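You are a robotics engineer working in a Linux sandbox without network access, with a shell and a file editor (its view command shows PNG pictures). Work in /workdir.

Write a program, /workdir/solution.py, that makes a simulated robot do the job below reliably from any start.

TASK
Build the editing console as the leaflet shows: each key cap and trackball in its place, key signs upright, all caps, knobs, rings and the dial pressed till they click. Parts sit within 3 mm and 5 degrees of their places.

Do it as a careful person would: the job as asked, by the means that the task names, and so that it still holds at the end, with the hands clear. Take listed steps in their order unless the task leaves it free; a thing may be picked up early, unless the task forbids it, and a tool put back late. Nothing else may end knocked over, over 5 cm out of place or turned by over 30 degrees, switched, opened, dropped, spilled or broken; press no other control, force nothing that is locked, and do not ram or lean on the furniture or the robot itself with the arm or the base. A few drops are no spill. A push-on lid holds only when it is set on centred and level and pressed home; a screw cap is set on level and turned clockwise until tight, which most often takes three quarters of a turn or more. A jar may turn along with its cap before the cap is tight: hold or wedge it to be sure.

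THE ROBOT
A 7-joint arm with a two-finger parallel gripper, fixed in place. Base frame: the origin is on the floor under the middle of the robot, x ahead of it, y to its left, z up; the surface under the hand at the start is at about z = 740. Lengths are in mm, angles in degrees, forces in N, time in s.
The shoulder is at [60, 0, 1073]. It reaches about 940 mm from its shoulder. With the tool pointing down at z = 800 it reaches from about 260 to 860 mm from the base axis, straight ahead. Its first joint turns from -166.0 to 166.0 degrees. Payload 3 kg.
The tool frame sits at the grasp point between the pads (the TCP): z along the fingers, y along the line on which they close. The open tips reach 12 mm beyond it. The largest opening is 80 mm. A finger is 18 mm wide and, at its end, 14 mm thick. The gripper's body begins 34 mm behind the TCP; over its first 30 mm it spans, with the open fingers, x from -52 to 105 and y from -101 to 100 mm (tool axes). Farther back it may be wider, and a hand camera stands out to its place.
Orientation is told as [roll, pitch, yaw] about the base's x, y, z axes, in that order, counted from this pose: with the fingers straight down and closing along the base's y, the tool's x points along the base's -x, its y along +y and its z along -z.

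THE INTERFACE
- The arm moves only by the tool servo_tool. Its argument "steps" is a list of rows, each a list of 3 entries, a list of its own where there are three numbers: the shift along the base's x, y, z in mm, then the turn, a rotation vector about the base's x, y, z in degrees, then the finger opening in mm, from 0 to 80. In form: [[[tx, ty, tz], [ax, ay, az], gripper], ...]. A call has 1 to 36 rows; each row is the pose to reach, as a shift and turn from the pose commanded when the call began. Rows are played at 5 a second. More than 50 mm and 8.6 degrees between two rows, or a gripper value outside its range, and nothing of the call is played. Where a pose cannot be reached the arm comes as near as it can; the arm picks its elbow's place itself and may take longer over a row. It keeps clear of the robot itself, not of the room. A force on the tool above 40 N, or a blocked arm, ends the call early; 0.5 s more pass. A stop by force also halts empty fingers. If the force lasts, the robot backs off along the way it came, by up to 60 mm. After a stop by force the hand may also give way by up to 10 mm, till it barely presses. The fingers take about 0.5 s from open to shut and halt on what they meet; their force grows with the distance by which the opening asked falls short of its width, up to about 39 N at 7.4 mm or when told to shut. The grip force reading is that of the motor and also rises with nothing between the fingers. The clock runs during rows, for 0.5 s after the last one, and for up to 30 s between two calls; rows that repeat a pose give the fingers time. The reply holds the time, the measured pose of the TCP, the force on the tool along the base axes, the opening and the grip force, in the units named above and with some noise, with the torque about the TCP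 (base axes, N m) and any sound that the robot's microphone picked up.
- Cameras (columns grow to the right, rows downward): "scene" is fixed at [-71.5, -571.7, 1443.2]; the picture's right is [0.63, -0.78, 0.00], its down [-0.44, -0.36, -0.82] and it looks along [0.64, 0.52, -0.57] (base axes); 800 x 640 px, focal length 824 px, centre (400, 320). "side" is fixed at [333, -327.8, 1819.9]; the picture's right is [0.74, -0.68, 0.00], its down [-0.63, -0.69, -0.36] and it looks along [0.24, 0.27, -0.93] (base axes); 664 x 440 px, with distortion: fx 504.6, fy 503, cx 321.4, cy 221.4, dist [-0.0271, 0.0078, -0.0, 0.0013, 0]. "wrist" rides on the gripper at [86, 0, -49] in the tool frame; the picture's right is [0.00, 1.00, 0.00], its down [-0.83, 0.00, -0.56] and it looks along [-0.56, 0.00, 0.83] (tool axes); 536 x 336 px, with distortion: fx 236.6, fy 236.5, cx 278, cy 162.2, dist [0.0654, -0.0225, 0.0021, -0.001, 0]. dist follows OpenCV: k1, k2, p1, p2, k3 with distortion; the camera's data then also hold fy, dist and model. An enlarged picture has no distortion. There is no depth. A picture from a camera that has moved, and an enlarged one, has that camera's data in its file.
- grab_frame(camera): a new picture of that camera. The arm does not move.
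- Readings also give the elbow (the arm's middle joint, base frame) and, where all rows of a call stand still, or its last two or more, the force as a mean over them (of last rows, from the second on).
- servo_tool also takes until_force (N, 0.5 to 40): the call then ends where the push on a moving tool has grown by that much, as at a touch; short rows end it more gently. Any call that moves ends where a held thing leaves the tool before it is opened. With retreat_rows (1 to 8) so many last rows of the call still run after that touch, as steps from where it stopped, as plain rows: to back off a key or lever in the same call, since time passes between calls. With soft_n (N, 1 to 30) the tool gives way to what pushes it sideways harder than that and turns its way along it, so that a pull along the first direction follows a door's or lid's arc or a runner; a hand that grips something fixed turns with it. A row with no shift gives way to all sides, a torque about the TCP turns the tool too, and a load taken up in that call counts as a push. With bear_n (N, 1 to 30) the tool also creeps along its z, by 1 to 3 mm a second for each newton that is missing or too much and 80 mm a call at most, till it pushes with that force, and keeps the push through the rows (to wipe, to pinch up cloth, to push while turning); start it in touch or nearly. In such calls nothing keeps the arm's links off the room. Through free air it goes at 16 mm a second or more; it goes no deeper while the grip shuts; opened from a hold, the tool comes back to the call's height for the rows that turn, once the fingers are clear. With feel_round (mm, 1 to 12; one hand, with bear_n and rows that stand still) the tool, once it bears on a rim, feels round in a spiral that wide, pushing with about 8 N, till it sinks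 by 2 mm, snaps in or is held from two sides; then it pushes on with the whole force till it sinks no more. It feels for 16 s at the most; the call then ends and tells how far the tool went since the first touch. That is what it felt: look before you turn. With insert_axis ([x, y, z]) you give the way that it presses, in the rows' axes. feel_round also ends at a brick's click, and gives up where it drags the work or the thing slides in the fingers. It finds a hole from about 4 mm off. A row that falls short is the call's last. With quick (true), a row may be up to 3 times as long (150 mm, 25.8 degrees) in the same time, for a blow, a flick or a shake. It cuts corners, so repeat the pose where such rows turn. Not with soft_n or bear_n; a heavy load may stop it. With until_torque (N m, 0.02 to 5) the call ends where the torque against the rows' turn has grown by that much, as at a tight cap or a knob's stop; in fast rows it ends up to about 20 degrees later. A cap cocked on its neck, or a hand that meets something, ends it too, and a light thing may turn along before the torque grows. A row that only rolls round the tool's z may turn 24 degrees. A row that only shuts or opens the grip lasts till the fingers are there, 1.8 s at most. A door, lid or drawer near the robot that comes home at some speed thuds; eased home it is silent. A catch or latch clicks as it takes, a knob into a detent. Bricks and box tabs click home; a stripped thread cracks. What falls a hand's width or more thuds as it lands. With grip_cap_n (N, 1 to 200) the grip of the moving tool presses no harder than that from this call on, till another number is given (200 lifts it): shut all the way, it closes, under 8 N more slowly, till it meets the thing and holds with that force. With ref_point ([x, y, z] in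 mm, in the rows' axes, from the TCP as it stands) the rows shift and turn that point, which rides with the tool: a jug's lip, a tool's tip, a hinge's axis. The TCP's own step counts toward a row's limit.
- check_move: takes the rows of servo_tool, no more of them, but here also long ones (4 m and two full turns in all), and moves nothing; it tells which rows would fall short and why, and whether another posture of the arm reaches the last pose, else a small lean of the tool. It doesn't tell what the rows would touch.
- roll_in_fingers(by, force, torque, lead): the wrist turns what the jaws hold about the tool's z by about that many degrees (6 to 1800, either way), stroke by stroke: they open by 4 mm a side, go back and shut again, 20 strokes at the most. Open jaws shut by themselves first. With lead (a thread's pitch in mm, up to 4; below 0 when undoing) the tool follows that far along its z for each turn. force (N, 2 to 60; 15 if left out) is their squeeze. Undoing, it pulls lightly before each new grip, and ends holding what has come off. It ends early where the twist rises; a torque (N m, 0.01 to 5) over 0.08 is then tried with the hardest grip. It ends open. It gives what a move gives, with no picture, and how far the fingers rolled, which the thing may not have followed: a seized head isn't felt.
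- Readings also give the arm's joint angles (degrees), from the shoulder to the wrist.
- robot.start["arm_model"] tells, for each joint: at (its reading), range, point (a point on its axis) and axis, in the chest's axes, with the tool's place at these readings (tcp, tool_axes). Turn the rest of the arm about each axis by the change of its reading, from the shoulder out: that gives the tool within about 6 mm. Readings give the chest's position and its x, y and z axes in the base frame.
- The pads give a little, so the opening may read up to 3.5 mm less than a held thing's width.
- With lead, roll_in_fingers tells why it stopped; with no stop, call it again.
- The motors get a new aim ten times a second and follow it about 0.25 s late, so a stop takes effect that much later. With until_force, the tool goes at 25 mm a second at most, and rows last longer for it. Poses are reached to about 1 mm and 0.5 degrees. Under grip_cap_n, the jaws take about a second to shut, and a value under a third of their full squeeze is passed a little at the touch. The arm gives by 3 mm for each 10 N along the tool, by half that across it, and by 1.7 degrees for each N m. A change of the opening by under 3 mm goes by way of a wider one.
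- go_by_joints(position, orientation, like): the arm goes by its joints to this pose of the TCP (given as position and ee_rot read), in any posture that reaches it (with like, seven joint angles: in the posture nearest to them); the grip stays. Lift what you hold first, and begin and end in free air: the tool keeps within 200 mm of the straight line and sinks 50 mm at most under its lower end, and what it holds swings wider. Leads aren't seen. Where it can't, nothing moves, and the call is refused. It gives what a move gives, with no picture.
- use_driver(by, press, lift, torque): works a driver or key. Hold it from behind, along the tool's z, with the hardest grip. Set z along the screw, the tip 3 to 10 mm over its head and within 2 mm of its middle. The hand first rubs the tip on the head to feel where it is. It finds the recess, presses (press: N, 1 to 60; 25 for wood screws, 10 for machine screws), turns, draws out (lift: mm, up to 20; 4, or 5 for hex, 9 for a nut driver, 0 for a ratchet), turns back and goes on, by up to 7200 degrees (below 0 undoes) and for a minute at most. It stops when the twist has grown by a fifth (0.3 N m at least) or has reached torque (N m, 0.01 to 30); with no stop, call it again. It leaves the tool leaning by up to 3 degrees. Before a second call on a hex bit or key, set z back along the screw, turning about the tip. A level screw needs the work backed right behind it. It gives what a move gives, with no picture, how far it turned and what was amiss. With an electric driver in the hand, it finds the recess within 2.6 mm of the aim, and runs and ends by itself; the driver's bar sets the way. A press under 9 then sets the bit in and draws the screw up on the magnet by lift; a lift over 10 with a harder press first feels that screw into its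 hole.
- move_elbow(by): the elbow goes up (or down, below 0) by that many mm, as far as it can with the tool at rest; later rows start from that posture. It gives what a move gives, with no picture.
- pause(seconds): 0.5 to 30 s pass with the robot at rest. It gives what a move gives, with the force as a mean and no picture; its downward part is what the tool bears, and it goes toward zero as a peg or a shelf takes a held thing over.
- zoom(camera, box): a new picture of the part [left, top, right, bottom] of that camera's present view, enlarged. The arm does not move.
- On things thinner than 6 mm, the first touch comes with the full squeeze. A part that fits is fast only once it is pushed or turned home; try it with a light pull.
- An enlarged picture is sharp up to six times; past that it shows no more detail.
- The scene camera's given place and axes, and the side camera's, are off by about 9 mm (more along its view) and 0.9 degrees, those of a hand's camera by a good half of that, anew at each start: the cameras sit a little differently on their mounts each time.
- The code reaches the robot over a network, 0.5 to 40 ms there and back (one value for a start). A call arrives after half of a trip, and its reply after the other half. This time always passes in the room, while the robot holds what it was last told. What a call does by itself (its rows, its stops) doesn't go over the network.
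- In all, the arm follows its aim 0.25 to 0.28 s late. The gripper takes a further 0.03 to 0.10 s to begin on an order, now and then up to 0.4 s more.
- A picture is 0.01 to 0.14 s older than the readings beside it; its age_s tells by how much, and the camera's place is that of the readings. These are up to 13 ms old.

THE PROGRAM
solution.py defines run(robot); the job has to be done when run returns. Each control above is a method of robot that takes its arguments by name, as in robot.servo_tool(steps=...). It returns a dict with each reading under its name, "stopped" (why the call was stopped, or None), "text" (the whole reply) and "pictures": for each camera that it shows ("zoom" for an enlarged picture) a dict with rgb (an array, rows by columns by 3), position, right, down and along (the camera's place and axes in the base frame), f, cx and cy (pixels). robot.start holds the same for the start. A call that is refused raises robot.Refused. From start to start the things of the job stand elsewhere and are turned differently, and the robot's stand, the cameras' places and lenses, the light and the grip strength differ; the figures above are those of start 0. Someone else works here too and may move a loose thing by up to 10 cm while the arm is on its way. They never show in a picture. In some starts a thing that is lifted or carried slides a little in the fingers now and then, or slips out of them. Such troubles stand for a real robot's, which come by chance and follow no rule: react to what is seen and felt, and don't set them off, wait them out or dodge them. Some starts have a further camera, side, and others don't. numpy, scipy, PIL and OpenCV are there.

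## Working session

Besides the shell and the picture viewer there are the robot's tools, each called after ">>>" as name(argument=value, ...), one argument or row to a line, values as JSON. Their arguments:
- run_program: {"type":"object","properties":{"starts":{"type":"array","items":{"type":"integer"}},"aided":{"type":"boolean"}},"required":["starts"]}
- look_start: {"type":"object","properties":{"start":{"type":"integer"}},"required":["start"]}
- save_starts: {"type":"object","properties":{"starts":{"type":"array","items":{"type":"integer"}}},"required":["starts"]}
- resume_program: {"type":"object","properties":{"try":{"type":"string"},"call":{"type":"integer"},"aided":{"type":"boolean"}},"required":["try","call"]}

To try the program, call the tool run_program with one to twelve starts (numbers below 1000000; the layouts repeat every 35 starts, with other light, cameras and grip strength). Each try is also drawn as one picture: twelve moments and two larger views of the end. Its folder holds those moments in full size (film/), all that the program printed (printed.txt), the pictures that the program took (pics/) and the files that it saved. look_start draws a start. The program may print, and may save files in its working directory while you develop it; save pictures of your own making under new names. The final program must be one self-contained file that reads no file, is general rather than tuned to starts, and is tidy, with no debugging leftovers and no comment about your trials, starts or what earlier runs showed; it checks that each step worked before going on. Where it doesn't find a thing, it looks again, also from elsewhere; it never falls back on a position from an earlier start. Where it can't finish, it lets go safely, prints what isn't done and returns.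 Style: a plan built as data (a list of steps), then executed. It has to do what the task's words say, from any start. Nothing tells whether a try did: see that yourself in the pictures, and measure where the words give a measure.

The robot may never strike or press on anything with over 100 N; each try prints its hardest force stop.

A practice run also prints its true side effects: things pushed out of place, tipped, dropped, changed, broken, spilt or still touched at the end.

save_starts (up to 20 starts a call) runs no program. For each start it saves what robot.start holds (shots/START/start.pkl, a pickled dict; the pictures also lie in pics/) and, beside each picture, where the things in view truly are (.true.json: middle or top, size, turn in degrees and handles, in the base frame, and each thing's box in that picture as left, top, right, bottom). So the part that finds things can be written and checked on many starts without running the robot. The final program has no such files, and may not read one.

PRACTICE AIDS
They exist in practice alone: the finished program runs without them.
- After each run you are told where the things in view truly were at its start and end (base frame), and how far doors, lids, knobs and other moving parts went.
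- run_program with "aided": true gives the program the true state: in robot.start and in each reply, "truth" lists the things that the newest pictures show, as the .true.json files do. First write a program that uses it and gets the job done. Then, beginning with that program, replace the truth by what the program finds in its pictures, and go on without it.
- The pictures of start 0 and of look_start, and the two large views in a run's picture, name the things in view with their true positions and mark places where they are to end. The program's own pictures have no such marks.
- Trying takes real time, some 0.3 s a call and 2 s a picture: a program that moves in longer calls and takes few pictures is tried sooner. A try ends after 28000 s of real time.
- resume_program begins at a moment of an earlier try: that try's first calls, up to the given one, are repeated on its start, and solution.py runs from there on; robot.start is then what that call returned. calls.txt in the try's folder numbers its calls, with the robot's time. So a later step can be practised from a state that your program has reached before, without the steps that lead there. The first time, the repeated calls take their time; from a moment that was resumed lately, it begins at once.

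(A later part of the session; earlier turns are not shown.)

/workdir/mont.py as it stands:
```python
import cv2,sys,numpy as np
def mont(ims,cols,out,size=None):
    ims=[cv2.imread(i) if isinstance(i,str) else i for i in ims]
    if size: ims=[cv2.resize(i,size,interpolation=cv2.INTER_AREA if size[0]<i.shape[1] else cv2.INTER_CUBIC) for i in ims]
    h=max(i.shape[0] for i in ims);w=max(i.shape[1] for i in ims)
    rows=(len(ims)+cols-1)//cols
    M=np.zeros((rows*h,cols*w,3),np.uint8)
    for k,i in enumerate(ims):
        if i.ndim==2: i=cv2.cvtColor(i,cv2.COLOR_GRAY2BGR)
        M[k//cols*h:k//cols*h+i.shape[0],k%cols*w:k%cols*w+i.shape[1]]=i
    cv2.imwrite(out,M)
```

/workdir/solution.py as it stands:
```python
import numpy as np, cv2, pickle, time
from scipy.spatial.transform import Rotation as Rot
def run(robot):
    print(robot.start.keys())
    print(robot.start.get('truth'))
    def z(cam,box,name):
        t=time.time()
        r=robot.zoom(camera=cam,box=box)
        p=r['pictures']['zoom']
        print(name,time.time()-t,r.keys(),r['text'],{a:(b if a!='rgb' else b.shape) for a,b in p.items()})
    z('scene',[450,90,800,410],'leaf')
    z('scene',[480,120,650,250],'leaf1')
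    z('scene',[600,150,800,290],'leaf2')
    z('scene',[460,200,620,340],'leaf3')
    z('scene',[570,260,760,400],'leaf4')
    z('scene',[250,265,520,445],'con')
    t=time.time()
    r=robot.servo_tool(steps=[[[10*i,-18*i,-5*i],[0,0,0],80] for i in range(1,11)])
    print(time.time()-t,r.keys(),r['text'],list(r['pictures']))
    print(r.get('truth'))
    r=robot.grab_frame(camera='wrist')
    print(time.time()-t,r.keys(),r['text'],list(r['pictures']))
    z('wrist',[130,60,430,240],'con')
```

```bash
cd /workdir; ls runs runs/003_start0 runs/003_start0/*/; cut -c1-500 runs/003_start0/printed.txt; cat runs/003_start0/calls.txt; python3 -c "
from mont import *
import glob
f=sorted(glob.glob('runs/003_start0/pics/*zoom*.png'));print(f)
mont(f[1:5],2,'v/m1.png')"
```

```text
runs:
003_start0

runs/003_start0:
calls.txt
film
film.png
pics
printed.txt
solution.py

runs/003_start0/film/:
00_0s.png
01_0s.png
02_0s.png
03_0s.png
04_0s.png
05_0s.png
06_3s.png
07_3s.png
08_3s.png
09_3s.png
10_3s.png
11_3s.png

runs/003_start0/pics/:
000_scene.json
000_scene.png
000_side.json
000_side.png
000_wrist.json
000_wrist.png
001_zoom.json
001_zoom.png
002_zoom.json
002_zoom.png
003_zoom.json
003_zoom.png
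004_zoom.json
004_zoom.png
005_zoom.json
005_zoom.png
006_zoom.json
006_zoom.png
008_wrist.json
008_wrist.png
009_zoom.json
009_zoom.png
dict_keys(['stopped', 'text', 't', 'position', 'ee_rot', 'wrist_force', 'ft_torque', 'grip_width', 'grasp_force', 'joint angles', 'elbow', 'chest position', 'chest axes', 'truth', 'pictures', 'arm_model'])
[{'name': 'black trackball', 'centre': [674.0, -368.0, 757.0], 'size': [34.0, 34.0, 34.0], 'yaw': 80.0, 'tilt': 0, 'foot_top_z': [740.0, 774.0]}, {'name': 'grey trackball', 'centre': [439.0, -234.0, 757.0], 'size': [34.0, 34.0, 34.0], 'yaw': 13.0, 'tilt': 0, 'foot_top_z': [740.0, 774.0]}, {'name': 'white trackball', 'centre': [672.0, -279.0, 766.0], 'size': [34.0, 34.0, 34.0], 'yaw': -29.0, 'tilt': 0, 'foot_top_z': [749.0, 783.0]}, {'name': 'green key cap', 'centre': [605.0, 306.0, 755.0], 'size
leaf 1.1955878734588623 dict_keys(['stopped', 'text', '2.00 times; it has an f, cx and cy of its own', 'truth', 'pictures']) 2.00 times; it has an f, cx and cy of its own {'position': array([ -71.5, -571.7, 1443.2]), 'right': array([ 0.6313, -0.7755,  0.    ]), 'down': array([-0.4409, -0.359 , -0.8226]), 'along': array([ 0.638 ,  0.5194, -0.5686]), 'f': 1648.2, 'cx': 0.0, 'cy': 460.0, 'age_s': 0.041, 'rgb': (640, 800, 3)}
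leaf1 0.6926956176757812 dict_keys(['stopped', 'text', '4.71 times; it has an f, cx and cy of its own', 'truth', 'pictures']) 4.71 times; it has an f, cx and cy of its own {'position': array([ -71.5, -571.7, 1443.2]), 'right': array([ 0.6313, -0.7755,  0.    ]), 'down': array([-0.4409, -0.359 , -0.8226]), 'along': array([ 0.638 ,  0.5194, -0.5686]), 'f': 3878.0, 'cx': -376.5, 'cy': 955.3, 'age_s': 0.038, 'rgb': (640, 800, 3)}
leaf2 0.6620998382568359 dict_keys(['stopped', 'text', '4.00 times; it has an f, cx and cy of its own', 'truth', 'pictures']) 4.00 times; it has an f, cx and cy of its own {'position': array([ -71.5, -571.7, 1443.2]), 'right': array([ 0.6313, -0.7755,  0.    ]), 'down': array([-0.4409, -0.359 , -0.8226]), 'along': array([ 0.638 ,  0.5194, -0.5686]), 'f': 3296.3, 'cx': -800.0, 'cy': 720.0, 'age_s': 0.045, 'rgb': (640, 800, 3)}
leaf3 0.6581954956054688 dict_keys(['stopped', 'text', '4.57 times; it has an f, cx and cy of its own', 'truth', 'pictures']) 4.57 times; it has an f, cx and cy of its own {'position': array([ -71.5, -571.7, 1443.2]), 'right': array([ 0.6313, -0.7755,  0.    ]), 'down': array([-0.4409, -0.359 , -0.8226]), 'along': array([ 0.638 ,  0.5194, -0.5686]), 'f': 3767.2, 'cx': -240.0, 'cy': 548.6, 'age_s': 0.042, 'rgb': (640, 800, 3)}
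leaf4 0.6727757453918457 dict_keys(['stopped', 'text', '4.21 times; it has an f, cx and cy of its own', 'truth', 'pictures']) 4.21 times; it has an f, cx and cy of its own {'position': array([ -71.5, -571.7, 1443.2]), 'right': array([ 0.6313, -0.7755,  0.    ]), 'down': array([-0.4409, -0.359 , -0.8226]), 'along': array([ 0.638 ,  0.5194, -0.5686]), 'f': 3469.8, 'cx': -715.8, 'cy': 277.9, 'age_s': 0.038, 'rgb': (640, 800, 3)}
con 0.779045581817627 dict_keys(['stopped', 'text', '2.96 times; it has an f, cx and cy of its own', 'truth', 'pictures']) 2.96 times; it has an f, cx and cy of its own {'position': array([ -71.5, -571.7, 1443.2]), 'right': array([ 0.6313, -0.7755,  0.    ]), 'down': array([-0.4409, -0.359 , -0.8226]), 'along': array([ 0.638 ,  0.5194, -0.5686]), 'f': 2441.7, 'cx': 444.4, 'cy': 216.3, 'age_s': 0.025, 'rgb': (640, 800, 3)}
1.3974862098693848 dict_keys(['stopped', 'text', 't', 'position', 'ee_rot', 'wrist_force', 'ft_torque', 'grip_width', 'grasp_force', 'joint angles', 'elbow', "joints allow a turn about the tool's z of", 'chest position', 'chest axes', 'truth', 'pictures']) t: 2.7
position: [549.3, 4.7, 975.6]
ee_rot: [0.1, 0.1, 0.1]
wrist_force: [-0.8, -0.2, -0.4]
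ft_torque: [0.02, 0.03, 0.0]
grip_width: 80.4
grasp_force: 0.0
joint angles: [13.3, -2.5, -12.7, 136.8, -0.6, 45.7, 0.9]
elbow: [131.0, -3.2, 1391.3]
joints allow a turn about the tool's z of: [110.0, -210.0]
chest position: [-0.1, -0.0, 1073.1]
chest axes: [[1.0, 0.0, -0.0001], [0.0, 1.0, 0.0], [0.0001, 0.0, 1.0]] []
[{'name': 'black trackball', 'centre': [674.0, -368.0, 757.0], 'size': [34.0, 34.0, 34.0], 'yaw': 80.0, 'tilt': 0, 'foot_top_z': [740.0, 774.0]}, {'name': 'grey trackball', 'centre': [439.0, -234.0, 757.0], 'size': [34.0, 34.0, 34.0], 'yaw': 13.0, 'tilt': 0, 'foot_top_z': [740.0, 774.0]}, {'name': 'white trackball', 'centre': [672.0, -279.0, 766.0], 'size': [34.0, 34.0, 34.0], 'yaw': -29.0, 'tilt': 0, 'foot_top_z': [749.0, 783.0]}, {'name': 'green key cap', 'centre': [605.0, 306.0, 755.0], 'size
2.149411678314209 dict_keys(['stopped', 'text', 'taken', 'truth', 'pictures']) taken ['wrist']
con 0.5535557270050049 dict_keys(['stopped', 'text', '1.83 times; it has an f, cx and cy of its own', 'truth', 'pictures']) 1.83 times; it has an f, cx and cy of its own {'position': array([ 463.8,    3.7, 1024.1]), 'right': array([-0.0029,  1.    ,  0.0022]), 'down': array([0.8282, 0.0011, 0.5603]), 'along': array([ 0.5603,  0.0034, -0.8282]), 'f': 431.8, 'cx': 264.1, 'cy': 187.9, 'age_s': 0.052, 'rgb': (332, 536, 3)}
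1 0.0 s zoom
2 0.1 s zoom
3 0.1 s zoom
4 0.1 s zoom
5 0.2 s zoom
6 0.2 s zoom
7 2.7 s servo_tool
8 2.8 s grab_frame
9 2.8 s zoom
['runs/003_start0/pics/001_zoom.png', 'runs/003_start0/pics/002_zoom.png', 'runs/003_start0/pics/003_zoom.png', 'runs/003_start0/pics/004_zoom.png', 'runs/003_start0/pics/005_zoom.png', 'runs/003_start0/pics/006_zoom.png', 'runs/003_start0/pics/009_zoom.png']
```

View /workdir/v/m1.png

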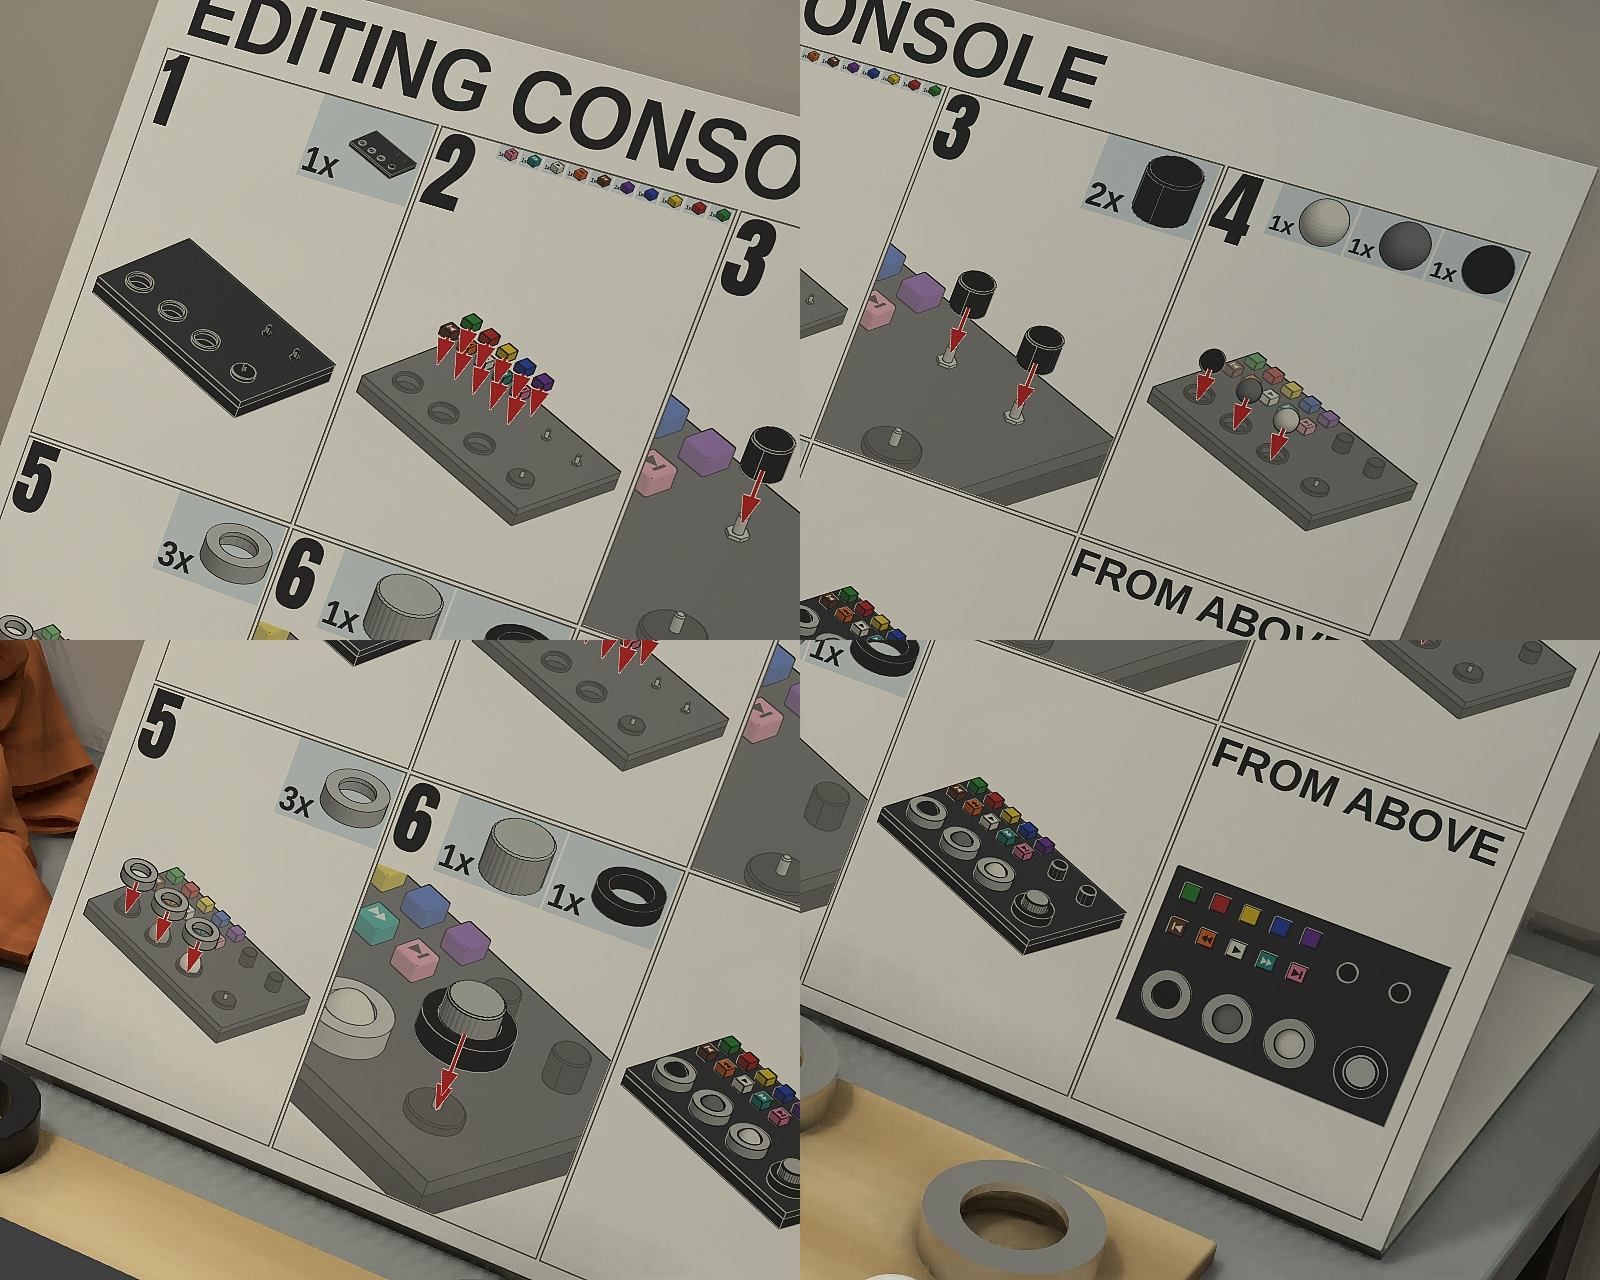

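```bash
cd /workdir; cat > base.py <<'E'
import numpy as np, cv2, pickle, time
from scipy.spatial.transform import Rotation as Rot
R0=np.diag([-1.,1,-1])
def Rz(a): return Rot.from_euler('z',a,degrees=True).as_matrix()
def Ry(a): return Rot.from_euler('y',a,degrees=True).as_matrix()
def Rx(a): return Rot.from_euler('x',a,degrees=True).as_matrix()
class Arm:
    def __init__(s,robot):
        s.r=robot; s.upd(robot.start); s.p=s.mp.copy(); s.R=s.mR.copy(); s.g=80; s.pics=[]
    def upd(s,r):
        s.last=r; s.mp=np.array(r['position']); s.mR=Rot.from_euler('xyz',r['ee_rot'],degrees=True).as_matrix()@R0
    def go(s,p=None,R=None,g=None,step=45,hold=0,**k):
        p=s.p if p is None else np.array(p,float); R=s.R if R is None else R; g=s.g if g is None else g
        d=p-s.p; rv=Rot.from_matrix(R@s.R.T).as_rotvec(degrees=True)
        n=int(max(1,np.ceil(np.linalg.norm(d)/step),np.ceil(np.linalg.norm(rv)/8)))
        rows=[[list(d*i/n),list(rv*i/n),g] for i in range(1,n+1)]
        rows+=[rows[-1]]*hold
        r=s.r.servo_tool(steps=rows,**k); s.upd(r); s.p=p; s.R=R; s.g=g
        print('go',p.round(1),g,'->',r['position'],r['ee_rot'],r['wrist_force'],r['grip_width'],r['grasp_force'],r['stopped'],[ (k,v) for k,v in r.items() if k not in ('stopped', 'text', 't', 'position', 'ee_rot', 'wrist_force', 'ft_torque', 'grip_width', 'grasp_force', 'joint angles', 'elbow', "joints allow a turn about the tool's z of", 'chest position', 'chest axes', 'truth', 'pictures')])
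        if r['stopped']: s.p=s.mp.copy(); s.R=s.mR.copy()
        return r
    def cam(s):
        c=s.mp+s.mR@np.array([86,0,-49.]); A=s.mR@np.array([[0,1,0],[-.829,0,-.559],[-.559,0,.829]]).T
        return c,A
    def zoom(s,P,half,name=''):
        c,A=s.cam(); q=A.T@(np.array(P)-c); u=278+236.6*q[0]/q[2]; v=162.2+236.6*q[1]/q[2]
        h=236.6*half/q[2]; w=h*536/336
        r=s.r.zoom(camera='wrist',box=[int(max(0,u-w)),int(max(0,v-h)),int(min(536,u+w)),int(min(336,v+h))])
        p=r['pictures']['zoom']; p['name']=name;p['tp']=s.mp;p['tR']=s.mR; s.pics.append(p); return p
    def grab(s,name=''):
        p=s.r.grab_frame(camera='wrist')['pictures']['wrist']; p['name']=name;p['tp']=s.mp;p['tR']=s.mR; s.pics.append(p); return p
    def save(s): pickle.dump(s.pics,open('pics.pkl','wb'))
E
cat base.py > solution.py; cat >> solution.py <<'E'
def run(robot):
    a=Arm(robot)
    def view(P,half,name,back=0,h=110,yaw=0):
        R=Rz(yaw)@R0
        a.go(np.array(P)+Rz(yaw)@np.array([-back,0,h]),R)
        a.zoom(P,half,name)
    view([670,80,775],45,'keys',back=-40)
    a.zoom([670,80,775],20,'keys')
    view([670,80,775],30,'keys',back=60,h=40)
    view([670,-90,775],40,'shafts',back=60,h=40)
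    view([580,-100,775],35,'shuttle',back=60,h=40)
    view([580,50,775],35,'socket',back=60,h=40)
    view([580,50,775],35,'socket',back=-40)
    view([540,392,750],25,'purple',back=20,h=120,yaw=0)
    view([540,392,750],25,'purple',back=60,h=90,yaw=90)
    view([470,290,750],25,'knob',back=40,h=50)
    view([414,336,750],20,'red',back=40,h=50)
    view([591,-350,750],40,'ring',back=40,h=60)
    view([735,-375,750],40,'dial',back=100,h=60)
    view([760,30,760],45,'bring',back=60,h=80)
    a.go(g=0,hold=3); a.grab()
    a.zoom(a.mp,25)
    a.go(g=20,hold=3);a.zoom(a.mp,25)
    for c in ['scene','side']:
        p=robot.start['pictures'][c]; d=a.mp+[0,0,40]-p['position']; u=p['cx']+p['f']*(d@p['right'])/(d@p['along']); v=p['cy']+p['f']*(d@p['down'])/(d@p['along'])
        robot.zoom(camera=c,box=[int(u-100),int(v-80),int(u+100),int(v+80)])
    a.save()
E
```

```text
(no output)
```

>>> run_program(
  starts=[0],
)

```text
start 0: the program ran to its end; ended at 34 s after 34 calls; force stops 0; side effects: none; picture: runs/004_start0/film.png
truly, at the start (base frame, mm): black trackball middle [674.0, -368.0, 757.0], turned 80.0 degrees; grey trackball middle [439.0, -234.0, 757.0], turned 13.0 degrees; white trackball middle [672.0, -279.0, 766.0], turned -29.0 degrees; green key cap middle [605.0, 306.0, 755.0], turned 106.0 degrees; red key cap middle [414.0, 336.0, 746.0], turned 108.0 degrees; yellow key cap middle [667.0, 225.0, 755.0], turned 65.0 degrees; blue key cap middle [632.0, 352.0, 755.0], turned 99.0 degrees; purple key cap middle [540.0, 392.0, 750.0], turned -173.0 degrees; brown key cap middle [738.0, 190.0, 755.0], turned 82.0 degrees; orange key cap middle [758.0, 349.0, 755.0], turned 165.0 degrees; white key cap middle [420.0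, 116.0, 746.0], turned 67.0 degrees; teal key cap middle [767.0, 97.0, 755.0], turned 152.0 degrees; pink key cap middle [610.0, 228.0, 755.0], turned -44.0 degrees; silver ball ring middle [591.0, -350.0, 753.0], turned 96.0 degrees; silver ball ring middle [747.0, -281.0, 756.0], turned 139.0 degrees; silver ball ring middle [770.0, -175.0, 756.0], turned -21.0 degrees
truly, at the end (base frame, mm): black trackball middle [674.0, -368.0, 757.0], turned 80.0 degrees; grey trackball middle [439.0, -234.0, 757.0], turned 13.0 degrees; white trackball middle [672.0, -279.0, 766.0], turned -29.0 degrees; green key cap middle [605.0, 306.0, 755.0], turned 106.0 degrees; red key cap middle [414.0, 336.0, 746.0], turned 108.0 degrees; yellow key cap middle [667.0, 225.0, 755.0], turned 65.0 degrees; blue key cap middle [632.0, 352.0, 755.0], turned 99.0 degrees; purple key cap middle [540.0, 392.0, 750.0], turned -173.0 degrees; brown key cap middle [738.0, 190.0, 755.0], turned 82.0 degrees; orange key cap middle [758.0, 349.0, 755.0], turned 165.0 degrees; white key cap middle [420.0, 116.0, 746.0], turned 67.0 degrees; teal key cap middle [767.0, 97.0, 755.0], turned 152.0 degrees; pink key cap middle [610.0, 228.0, 755.0], turned -44.0 degrees; silver ball ring middle [591.0, -350.0, 753.0], turned 96.0 degrees; silver ball ring middle [747.0, -281.0, 756.0], turned 139.0 degrees; silver ball ring middle [770.0, -175.0, 756.0], turned -21.0 degrees
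go [710.  80. 885.] 80 -> [710.5, 78.8, 884.9] [0.1, 0.1, 0.1] [-0.8, 0.1, 0.5] 80.4 0.0 None []
go [610.  80. 815.] 80 -> [608.4, 80.1, 815.7] [0.0, -0.2, 0.0] [0.1, 0.7, 0.0] 80.4 0.0 None []
go [610. -90. 815.] 80 -> [611.1, -88.0, 814.9] [0.0, 0.0, 0.1] [0.9, 0.8, -0.9] 80.4 0.0 None []
go [ 520. -100.  815.] 80 -> [519.7, -100.4, 815.8] [0.0, 0.0, 0.0] [-0.4, -0.1, 0.1] 80.4 0.0 None []
go [520.  50. 815.] 80 -> [520.0, 50.4, 817.4] [0.0, 0.0, 0.0] [0.4, -1.3, 0.5] 80.4 0.0 None []
go [620.  50. 885.] 80 -> [620.3, 48.6, 886.2] [0.0, 0.0, 0.0] [0.0, 0.3, -0.3] 80.4 0.0 None []
go [520. 392. 870.] 80 -> [521.7, 391.2, 869.2] [0.0, 0.0, 0.0] [-0.5, 0.2, 0.1] 80.4 0.0 None []
go [540. 332. 840.] 80 -> [540.3, 331.4, 839.8] [0.0, 0.0, 90.3] [-0.5, -0.3, 0.1] 80.4 0.0 None []
go [430. 290. 800.] 80 -> [429.5, 289.4, 799.6] [0.1, 0.0, 0.0] [-0.2, -0.6, -0.3] 80.4 0.0 None []
go [374. 336. 800.] 80 -> [373.1, 334.4, 799.5] [0.0, -0.1, -0.2] [-0.2, 0.0, 0.4] 80.4 0.1 None []
go [ 551. -350.  810.] 80 -> [550.2, -348.4, 811.0] [0.1, 0.0, 0.0] [0.1, 0.2, -0.4] 80.4 0.0 None []
go [ 635. -375.  810.] 80 -> [634.4, -375.4, 812.5] [0.1, 0.0, 0.0] [-0.5, 0.9, 1.0] 80.4 0.0 None []
go [700.  30. 840.] 80 -> [698.6, 28.2, 839.9] [-0.1, 0.0, -0.1] [0.2, -0.2, -0.1] 80.4 0.0 None []
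go [700.  30. 840.] 0 -> [698.5, 28.7, 840.0] [0.1, 0.0, -0.1] [-0.3, 0.5, -0.2] 0.1 30.7 None [('mean force', [0.1, 0.03, 0.08])]
go [700.  30. 840.] 20 -> [698.5, 28.7, 840.1] [0.1, 0.0, -0.1] [-0.6, -0.7, 0.6] 20.0 0.1 None [('mean force', [0.01, -0.05, 0.05])]
```

```bash
cd /workdir; ls runs/004_start0; python3 -c "
from mont import *
import glob
f=sorted(glob.glob('runs/004_start0/pics/*.png'))[3:];print(len(f))
mont(f[0:9],3,'v/m1.png');mont(f[9:17],3,'v/m2.png');mont(f[17:],3,'v/m3.png')"
```

```text
calls.txt
film
film.png
pics
pics.pkl
printed.txt
solution.py
19
```

View /workdir/v/m1.png

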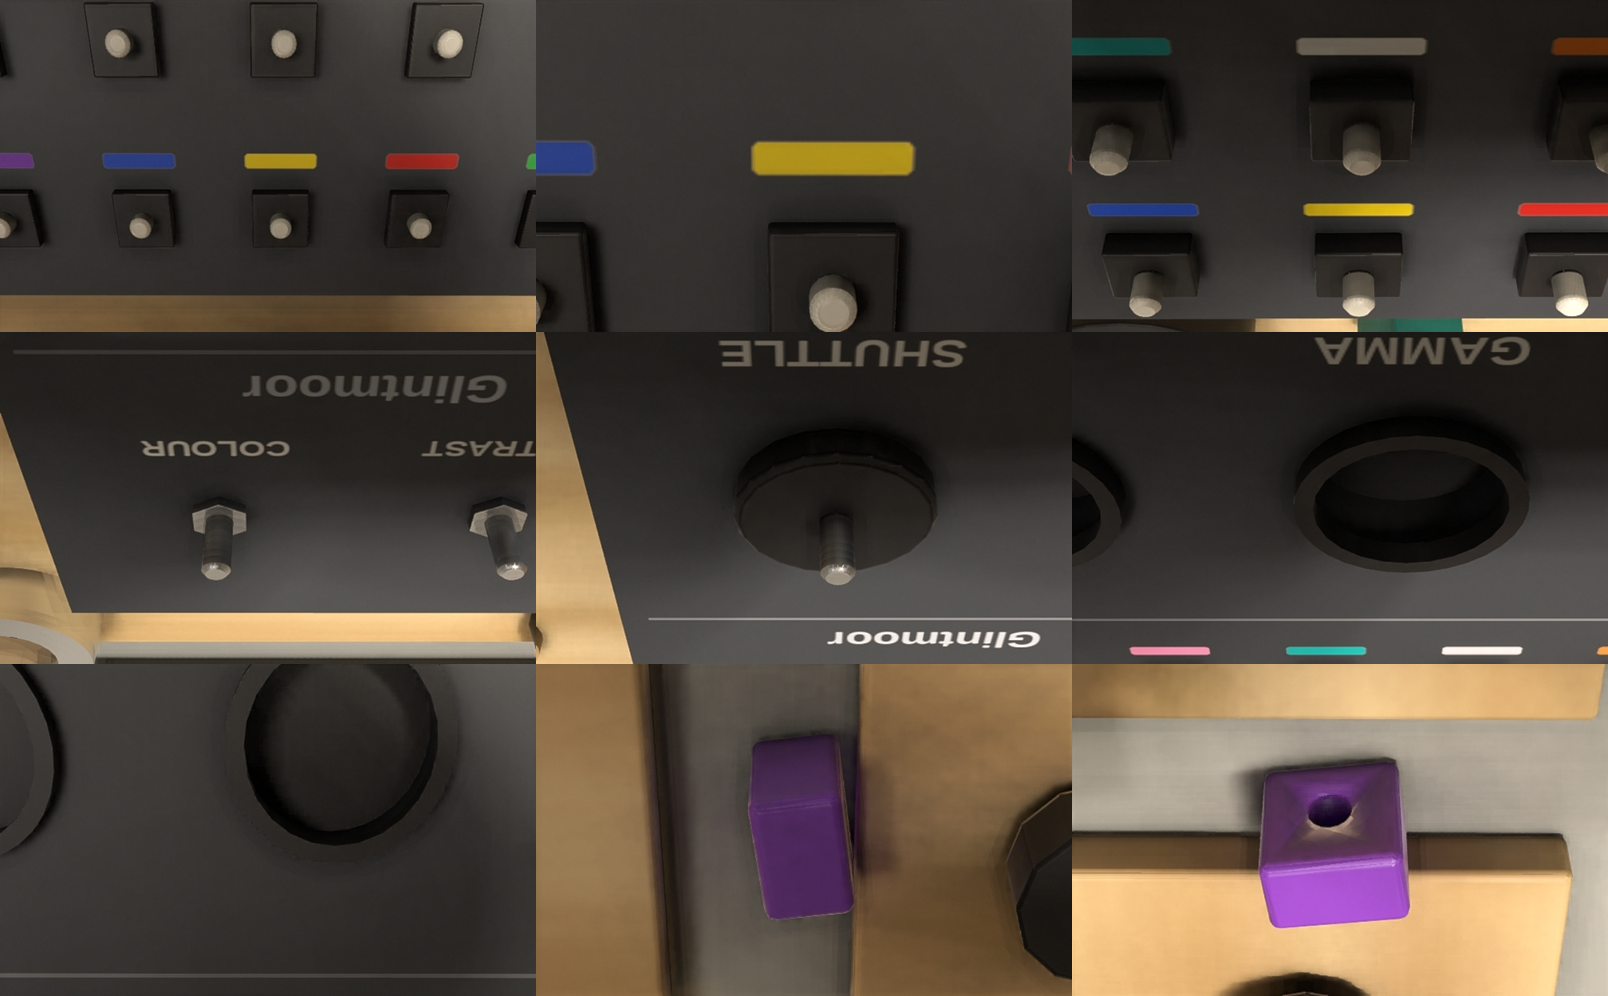

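View /workdir/v/m2.png

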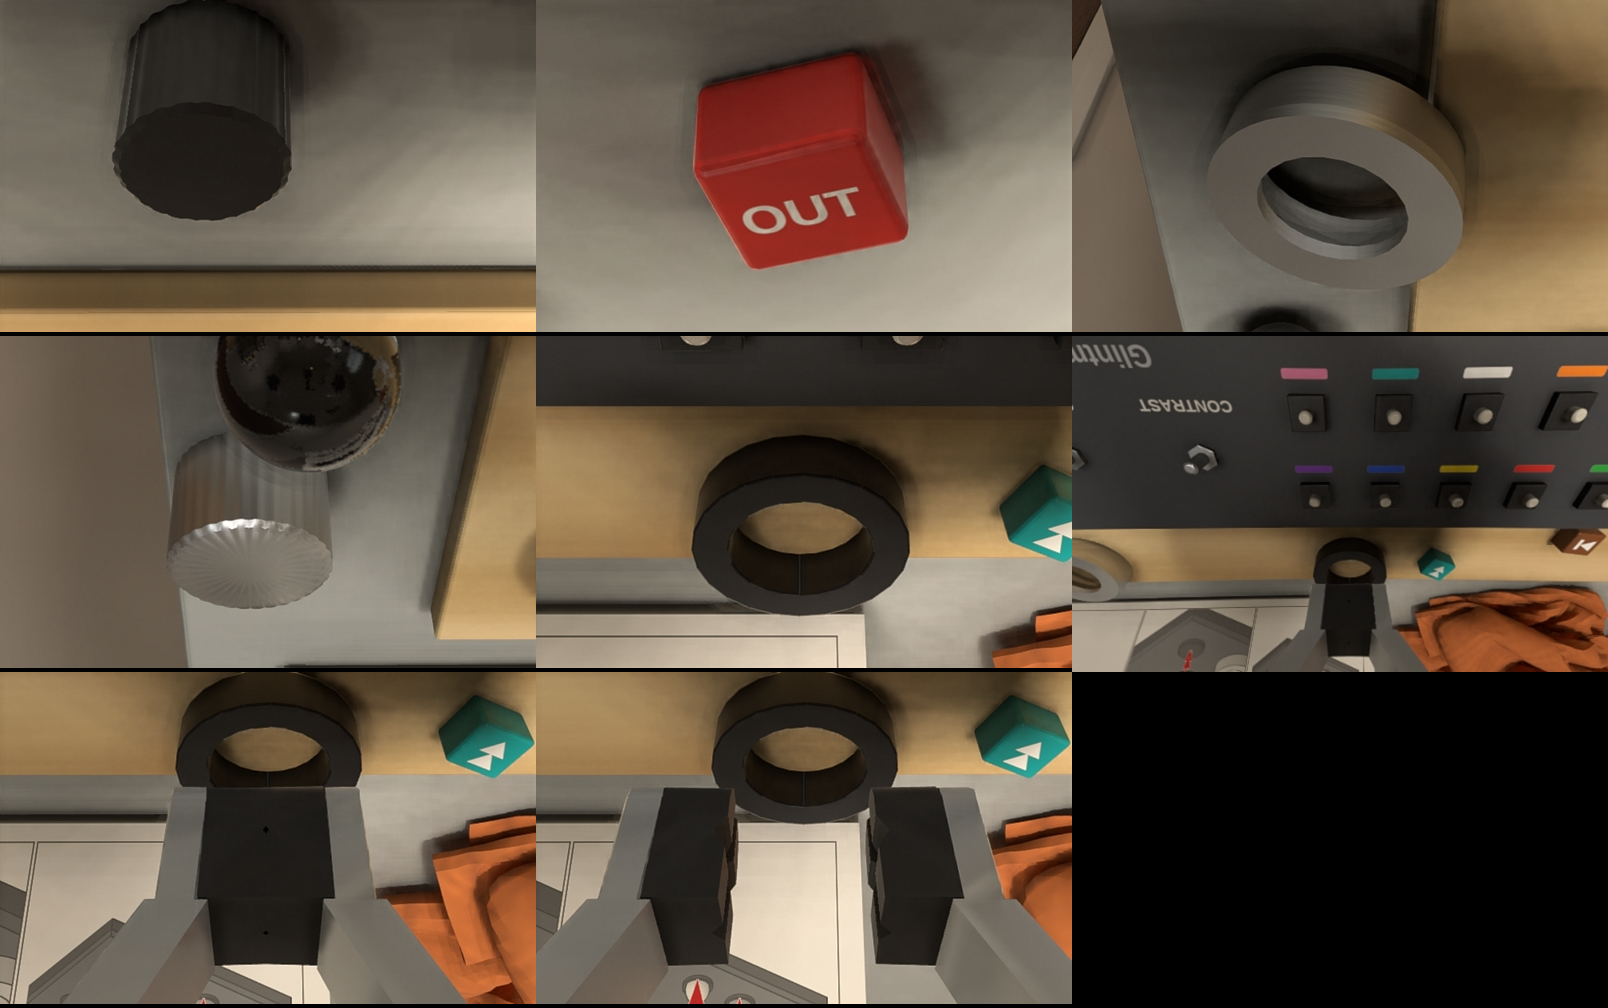

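View /workdir/v/m3.png

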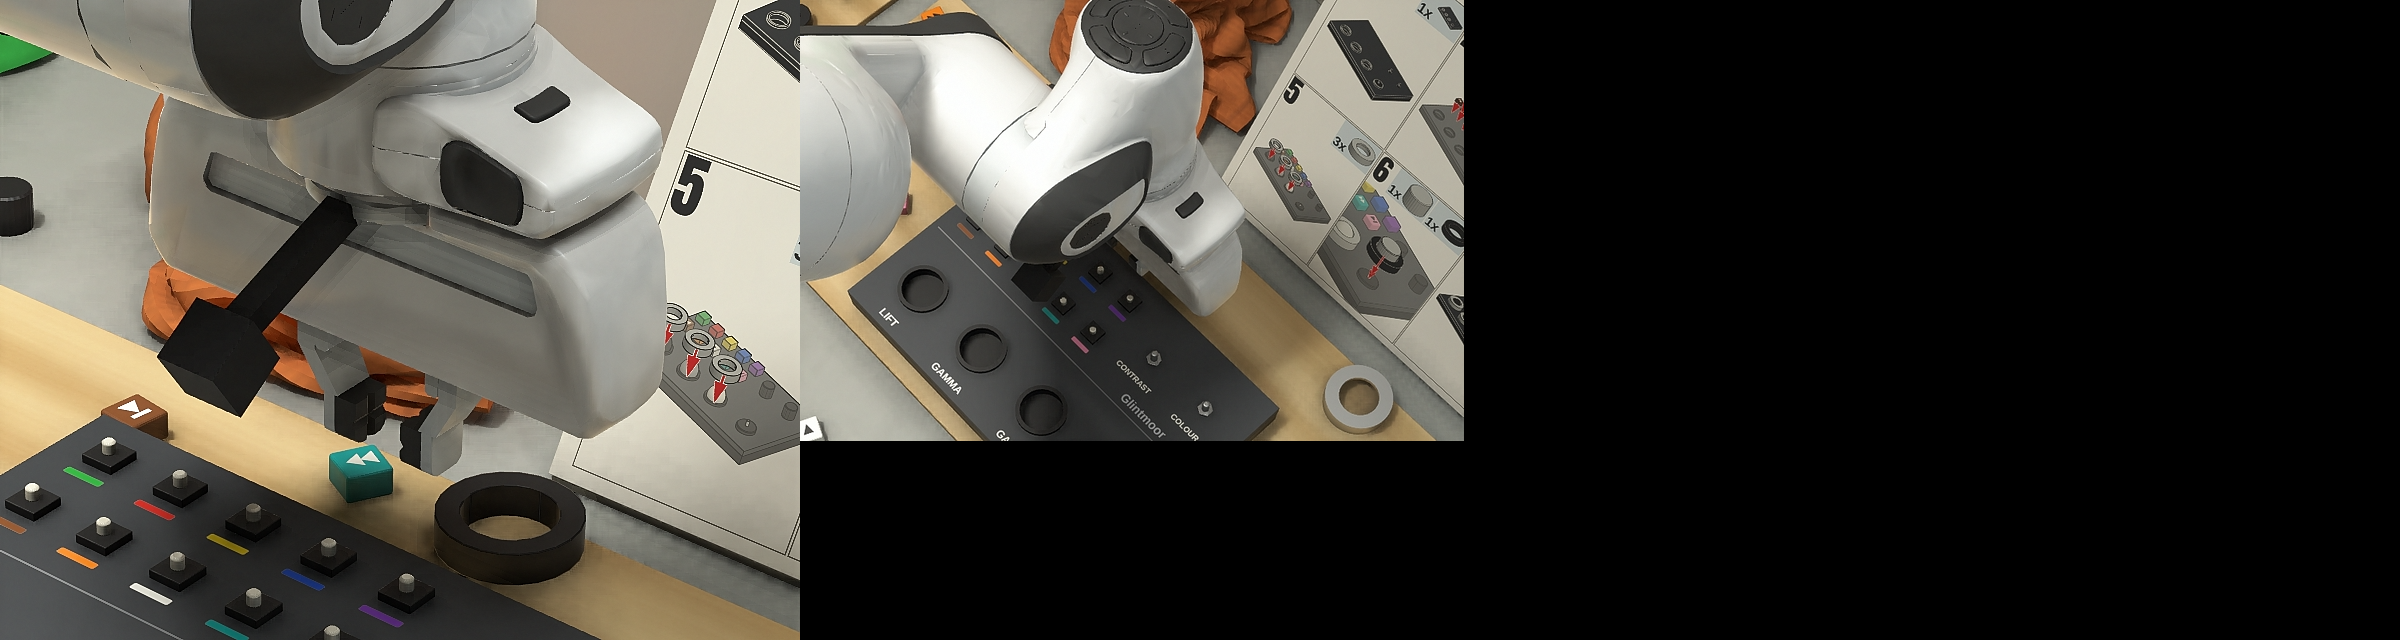

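```bash
cd /workdir; python3 -c "
from mont import *
mont([f'shots/{i}/pics/000_scene.png' for i in [8,11,13,16,17,22,23,25,26,31,33,34]],4,'v/m1.png',(500,400))
import json,glob,pickle
for s in range(35):
    th={}
    for f in glob.glob(f'shots/{s}/pics/*.true.json'):
        for t in json.load(open(f))['things']: th[(t['name'],tuple(t['centre']))]=t
    d=pickle.load(open(f'shots/{s}/start.pkl','rb'))
    P=np.array([t['centre'] for t in th.values()]);r=np.hypot(P[:,0]-60,P[:,1]);a=np.degrees(np.arctan2(P[:,1],P[:,0]-60))
    w=d['pictures']['wrist']
    print(s,r.min().round(),r.max().round(),a.min().round(),a.max().round(),(w['position']-d['position']).round(1),w['along'],w['right'],w['cx'],w['cy'],(np.array(d['arm_model']['tcp'])+[0,0,1073]-d['position']).round(1))
"

```

```text
0 378.0 780.0 -33.0 44.0 [-85.3  -1.   48.5] [ 0.5611  0.0023 -0.8278] [-0.0024  1.      0.0011] 278.0 162.2 [ 0.  -0.2  0. ]
1 345.0 814.0 -46.0 25.0 [-86.3   0.9  48.6] [ 0.5627 -0.0011 -0.8266] [ 5.e-04  1.e+00 -9.e-04] 278.0 162.2 [-0.2  0.   0. ]
2 373.0 854.0 -41.0 39.0 [-84.6  -1.1  48.4] [ 0.5633  0.0012 -0.8262] [-5.e-04  1.e+00  1.e-03] 278.0 162.2 [ 0.  -0.3 -0.2]
3 370.0 854.0 -51.0 24.0 [-86.3  -1.   48.6] [ 5.639e-01  8.000e-04 -8.259e-01] [-6.e-04  1.e+00  6.e-04] 278.0 162.2 [-0.2 -0.1 -0.1]
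4 329.0 803.0 -44.0 36.0 [-84.3   0.1  48.3] [ 0.562  -0.0009 -0.8271] [1.8e-03 1.0e+00 1.0e-04] 278.0 162.2 [0.1 0.2 0.1]
5 391.0 795.0 -30.0 55.0 [-84.5   0.1  48.3] [ 5.633e-01 -7.000e-04 -8.263e-01] [ 6.e-04  1.e+00 -5.e-04] 278.0 162.2 [ 0.   0.1 -0.1]
6 462.0 830.0 -35.0 36.0 [-86.6  -1.   48.5] [ 5.632e-01  1.000e-04 -8.263e-01] [5.e-04 1.e+00 4.e-04] 278.0 162.2 [-0.1  0.   0. ]
7 417.0 798.0 23.0 88.0 [-85.5   1.1  48.6] [ 5.615e-01  7.000e-04 -8.274e-01] [-1.7e-03  1.0e+00 -3.0e-04] 278.0 162.2 [-0.2  0.1  0. ]
8 425.0 851.0 -32.0 37.0 [-84.8   0.6  48.6] [ 0.5631  0.0009 -0.8265] [-1.1e-03  1.0e+00  2.0e-04] 278.0 162.2 [0.  0.2 0.1]
9 357.0 825.0 -50.0 28.0 [-85.4  -1.1  48.5] [ 5.635e-01 -8.000e-04 -8.260e-01] [1.7e-03 1.0e+00 2.0e-04] 278.0 162.2 [-0.1 -0.1  0.1]
10 392.0 823.0 -41.0 27.0 [-85.4  -1.2  48.5] [ 0.5621  0.0016 -0.8271] [-2.0e-04  1.0e+00  1.8e-03] 278.0 162.2 [ 0.  -0.2  0. ]
11 490.0 858.0 31.0 93.0 [-85.    0.4  48.6] [ 0.5623 -0.0011 -0.8269] [ 4.0e-04  1.0e+00 -1.1e-03] 278.0 162.2 [-0.1 -0.1  0. ]
12 317.0 782.0 -43.0 29.0 [-86.8   1.   48.4] [ 5.618e-01  7.000e-04 -8.273e-01] [-3.e-04  1.e+00  7.e-04] 278.0 162.2 [-0.1 -0.1 -0.2]
13 413.0 796.0 7.0 77.0 [-85.8   1.   48.6] [ 0.5634 -0.0012 -0.8262] [ 5.0e-04  1.0e+00 -1.1e-03] 278.0 162.2 [0.1 0.  0. ]
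14 373.0 723.0 -32.0 44.0 [-87.4  -0.4  48.7] [ 5.632e-01  8.000e-04 -8.262e-01] [-2.1e-03  1.0e+00 -5.0e-04] 278.0 162.2 [-0.1 -0.2  0.1]
15 389.0 884.0 -45.0 26.0 [-86.   -1.3  48.5] [ 5.615e-01  1.000e-04 -8.275e-01] [-0.  1.  0.] 278.0 162.2 [0. 0. 0.]
16 370.0 834.0 -51.0 27.0 [-85.4   1.2  48.5] [ 5.615e-01  6.000e-04 -8.274e-01] [-8.e-04  1.e+00  1.e-04] 278.0 162.2 [ 0.1 -0.1  0. ]
17 366.0 816.0 -37.0 31.0 [-85.1  -0.8  48.6] [ 5.616e-01  1.000e-04 -8.274e-01] [-7.e-04  1.e+00 -3.e-04] 278.0 162.2 [-0.1  0.1  0.1]
18 323.0 840.0 -31.0 48.0 [-85.1   0.6  48.7] [ 0.5623  0.0009 -0.8269] [-1.8e-03  1.0e+00 -1.0e-04] 278.0 162.2 [-0.1 -0.1  0.2]
19 312.0 864.0 -53.0 26.0 [-82.    0.2  44.3] [ 5.629e-01  1.000e-04 -8.265e-01] [-4.e-04  1.e+00 -1.e-04] 278.0 162.2 [ 0.  -0.1  0.1]
20 379.0 807.0 -43.0 28.0 [-87.2  -0.6  48.6] [ 5.635e-01 -7.000e-04 -8.262e-01] [1.6e-03 1.0e+00 2.0e-04] 278.0 162.2 [ 0.  -0.2  0.1]
21 411.0 822.0 -43.0 36.0 [-86.8   0.3  48.8] [ 5.621e-01  8.000e-04 -8.271e-01] [-8.e-04  1.e+00  4.e-04] 278.0 162.2 [ 0.1 -0.2  0. ]
22 443.0 858.0 -31.0 31.0 [-86.4  -1.4  48.5] [ 0.5639  0.0012 -0.8259] [-1.9e-03  1.0e+00  1.0e-04] 278.0 162.2 [ 0.1 -0.3  0. ]
23 408.0 832.0 -50.0 27.0 [-86.7   1.1  48.6] [ 0.5638  0.0019 -0.8258] [-6.e-04  1.e+00  2.e-03] 278.0 162.2 [0.1 0.  0. ]
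24 382.0 804.0 -47.0 26.0 [-85.2   1.4  48.4] [ 0.5637  0.0025 -0.8259] [-0.0016  1.      0.0019] 278.0 162.2 [-0.2  0.1  0. ]
25 435.0 839.0 -46.0 29.0 [-86.1   1.3  48.7] [ 0.5605 -0.0016 -0.8281] [ 5.0e-04  1.0e+00 -1.6e-03] 278.0 162.2 [-0.1  0.2  0.1]
26 466.0 877.0 -35.0 26.0 [-87.    0.5  48.5] [ 5.628e-01  4.000e-04 -8.267e-01] [0.0011 1.     0.0013] 278.0 162.2 [ 0.1 -0.1  0. ]
27 361.0 776.0 -45.0 45.0 [-84.9  -0.7  48.5] [ 5.627e-01 -4.000e-04 -8.267e-01] [-2.e-04  1.e+00 -5.e-04] 278.0 162.2 [ 0.   0.  -0.1]
28 428.0 856.0 -40.0 16.0 [-85.6  -1.6  48.2] [ 5.617e-01  6.000e-04 -8.273e-01] [-8.e-04  1.e+00  2.e-04] 278.0 162.2 [ 0.3  0.  -0.1]
29 336.0 872.0 -42.0 33.0 [-85.    0.7  48.6] [ 0.5622  0.0011 -0.827 ] [-3.0e-04  1.0e+00  1.1e-03] 278.0 162.2 [ 0.2 -0.2 -0.1]
30 453.0 742.0 -44.0 35.0 [-86.3  -1.4  48.3] [ 5.624e-01  3.000e-04 -8.269e-01] [6.e-04 1.e+00 6.e-04] 278.0 162.2 [0.  0.1 0. ]
31 449.0 876.0 2.0 63.0 [-86.5  -0.8  48.6] [ 5.632e-01  6.000e-04 -8.264e-01] [-5.e-04  1.e+00  4.e-04] 278.0 162.2 [0.  0.1 0. ]
32 419.0 881.0 -42.0 36.0 [-84.8  -0.5  48.6] [ 5.634e-01 -3.000e-04 -8.261e-01] [-4.e-04  1.e+00 -6.e-04] 278.0 162.2 [ 0.1 -0.2  0. ]
33 415.0 836.0 -85.0 -18.0 [-85.    0.1  48.8] [ 0.5626 -0.0018 -0.8268] [ 8.0e-04  1.0e+00 -1.7e-03] 278.0 162.2 [0.  0.1 0.1]
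34 455.0 857.0 16.0 87.0 [-86.4   1.   48.5] [ 0.5627  0.     -0.8267] [-3.e-04  1.e+00 -2.e-04] 278.0 162.2 [ 0.1 -0.1 -0.1]
```

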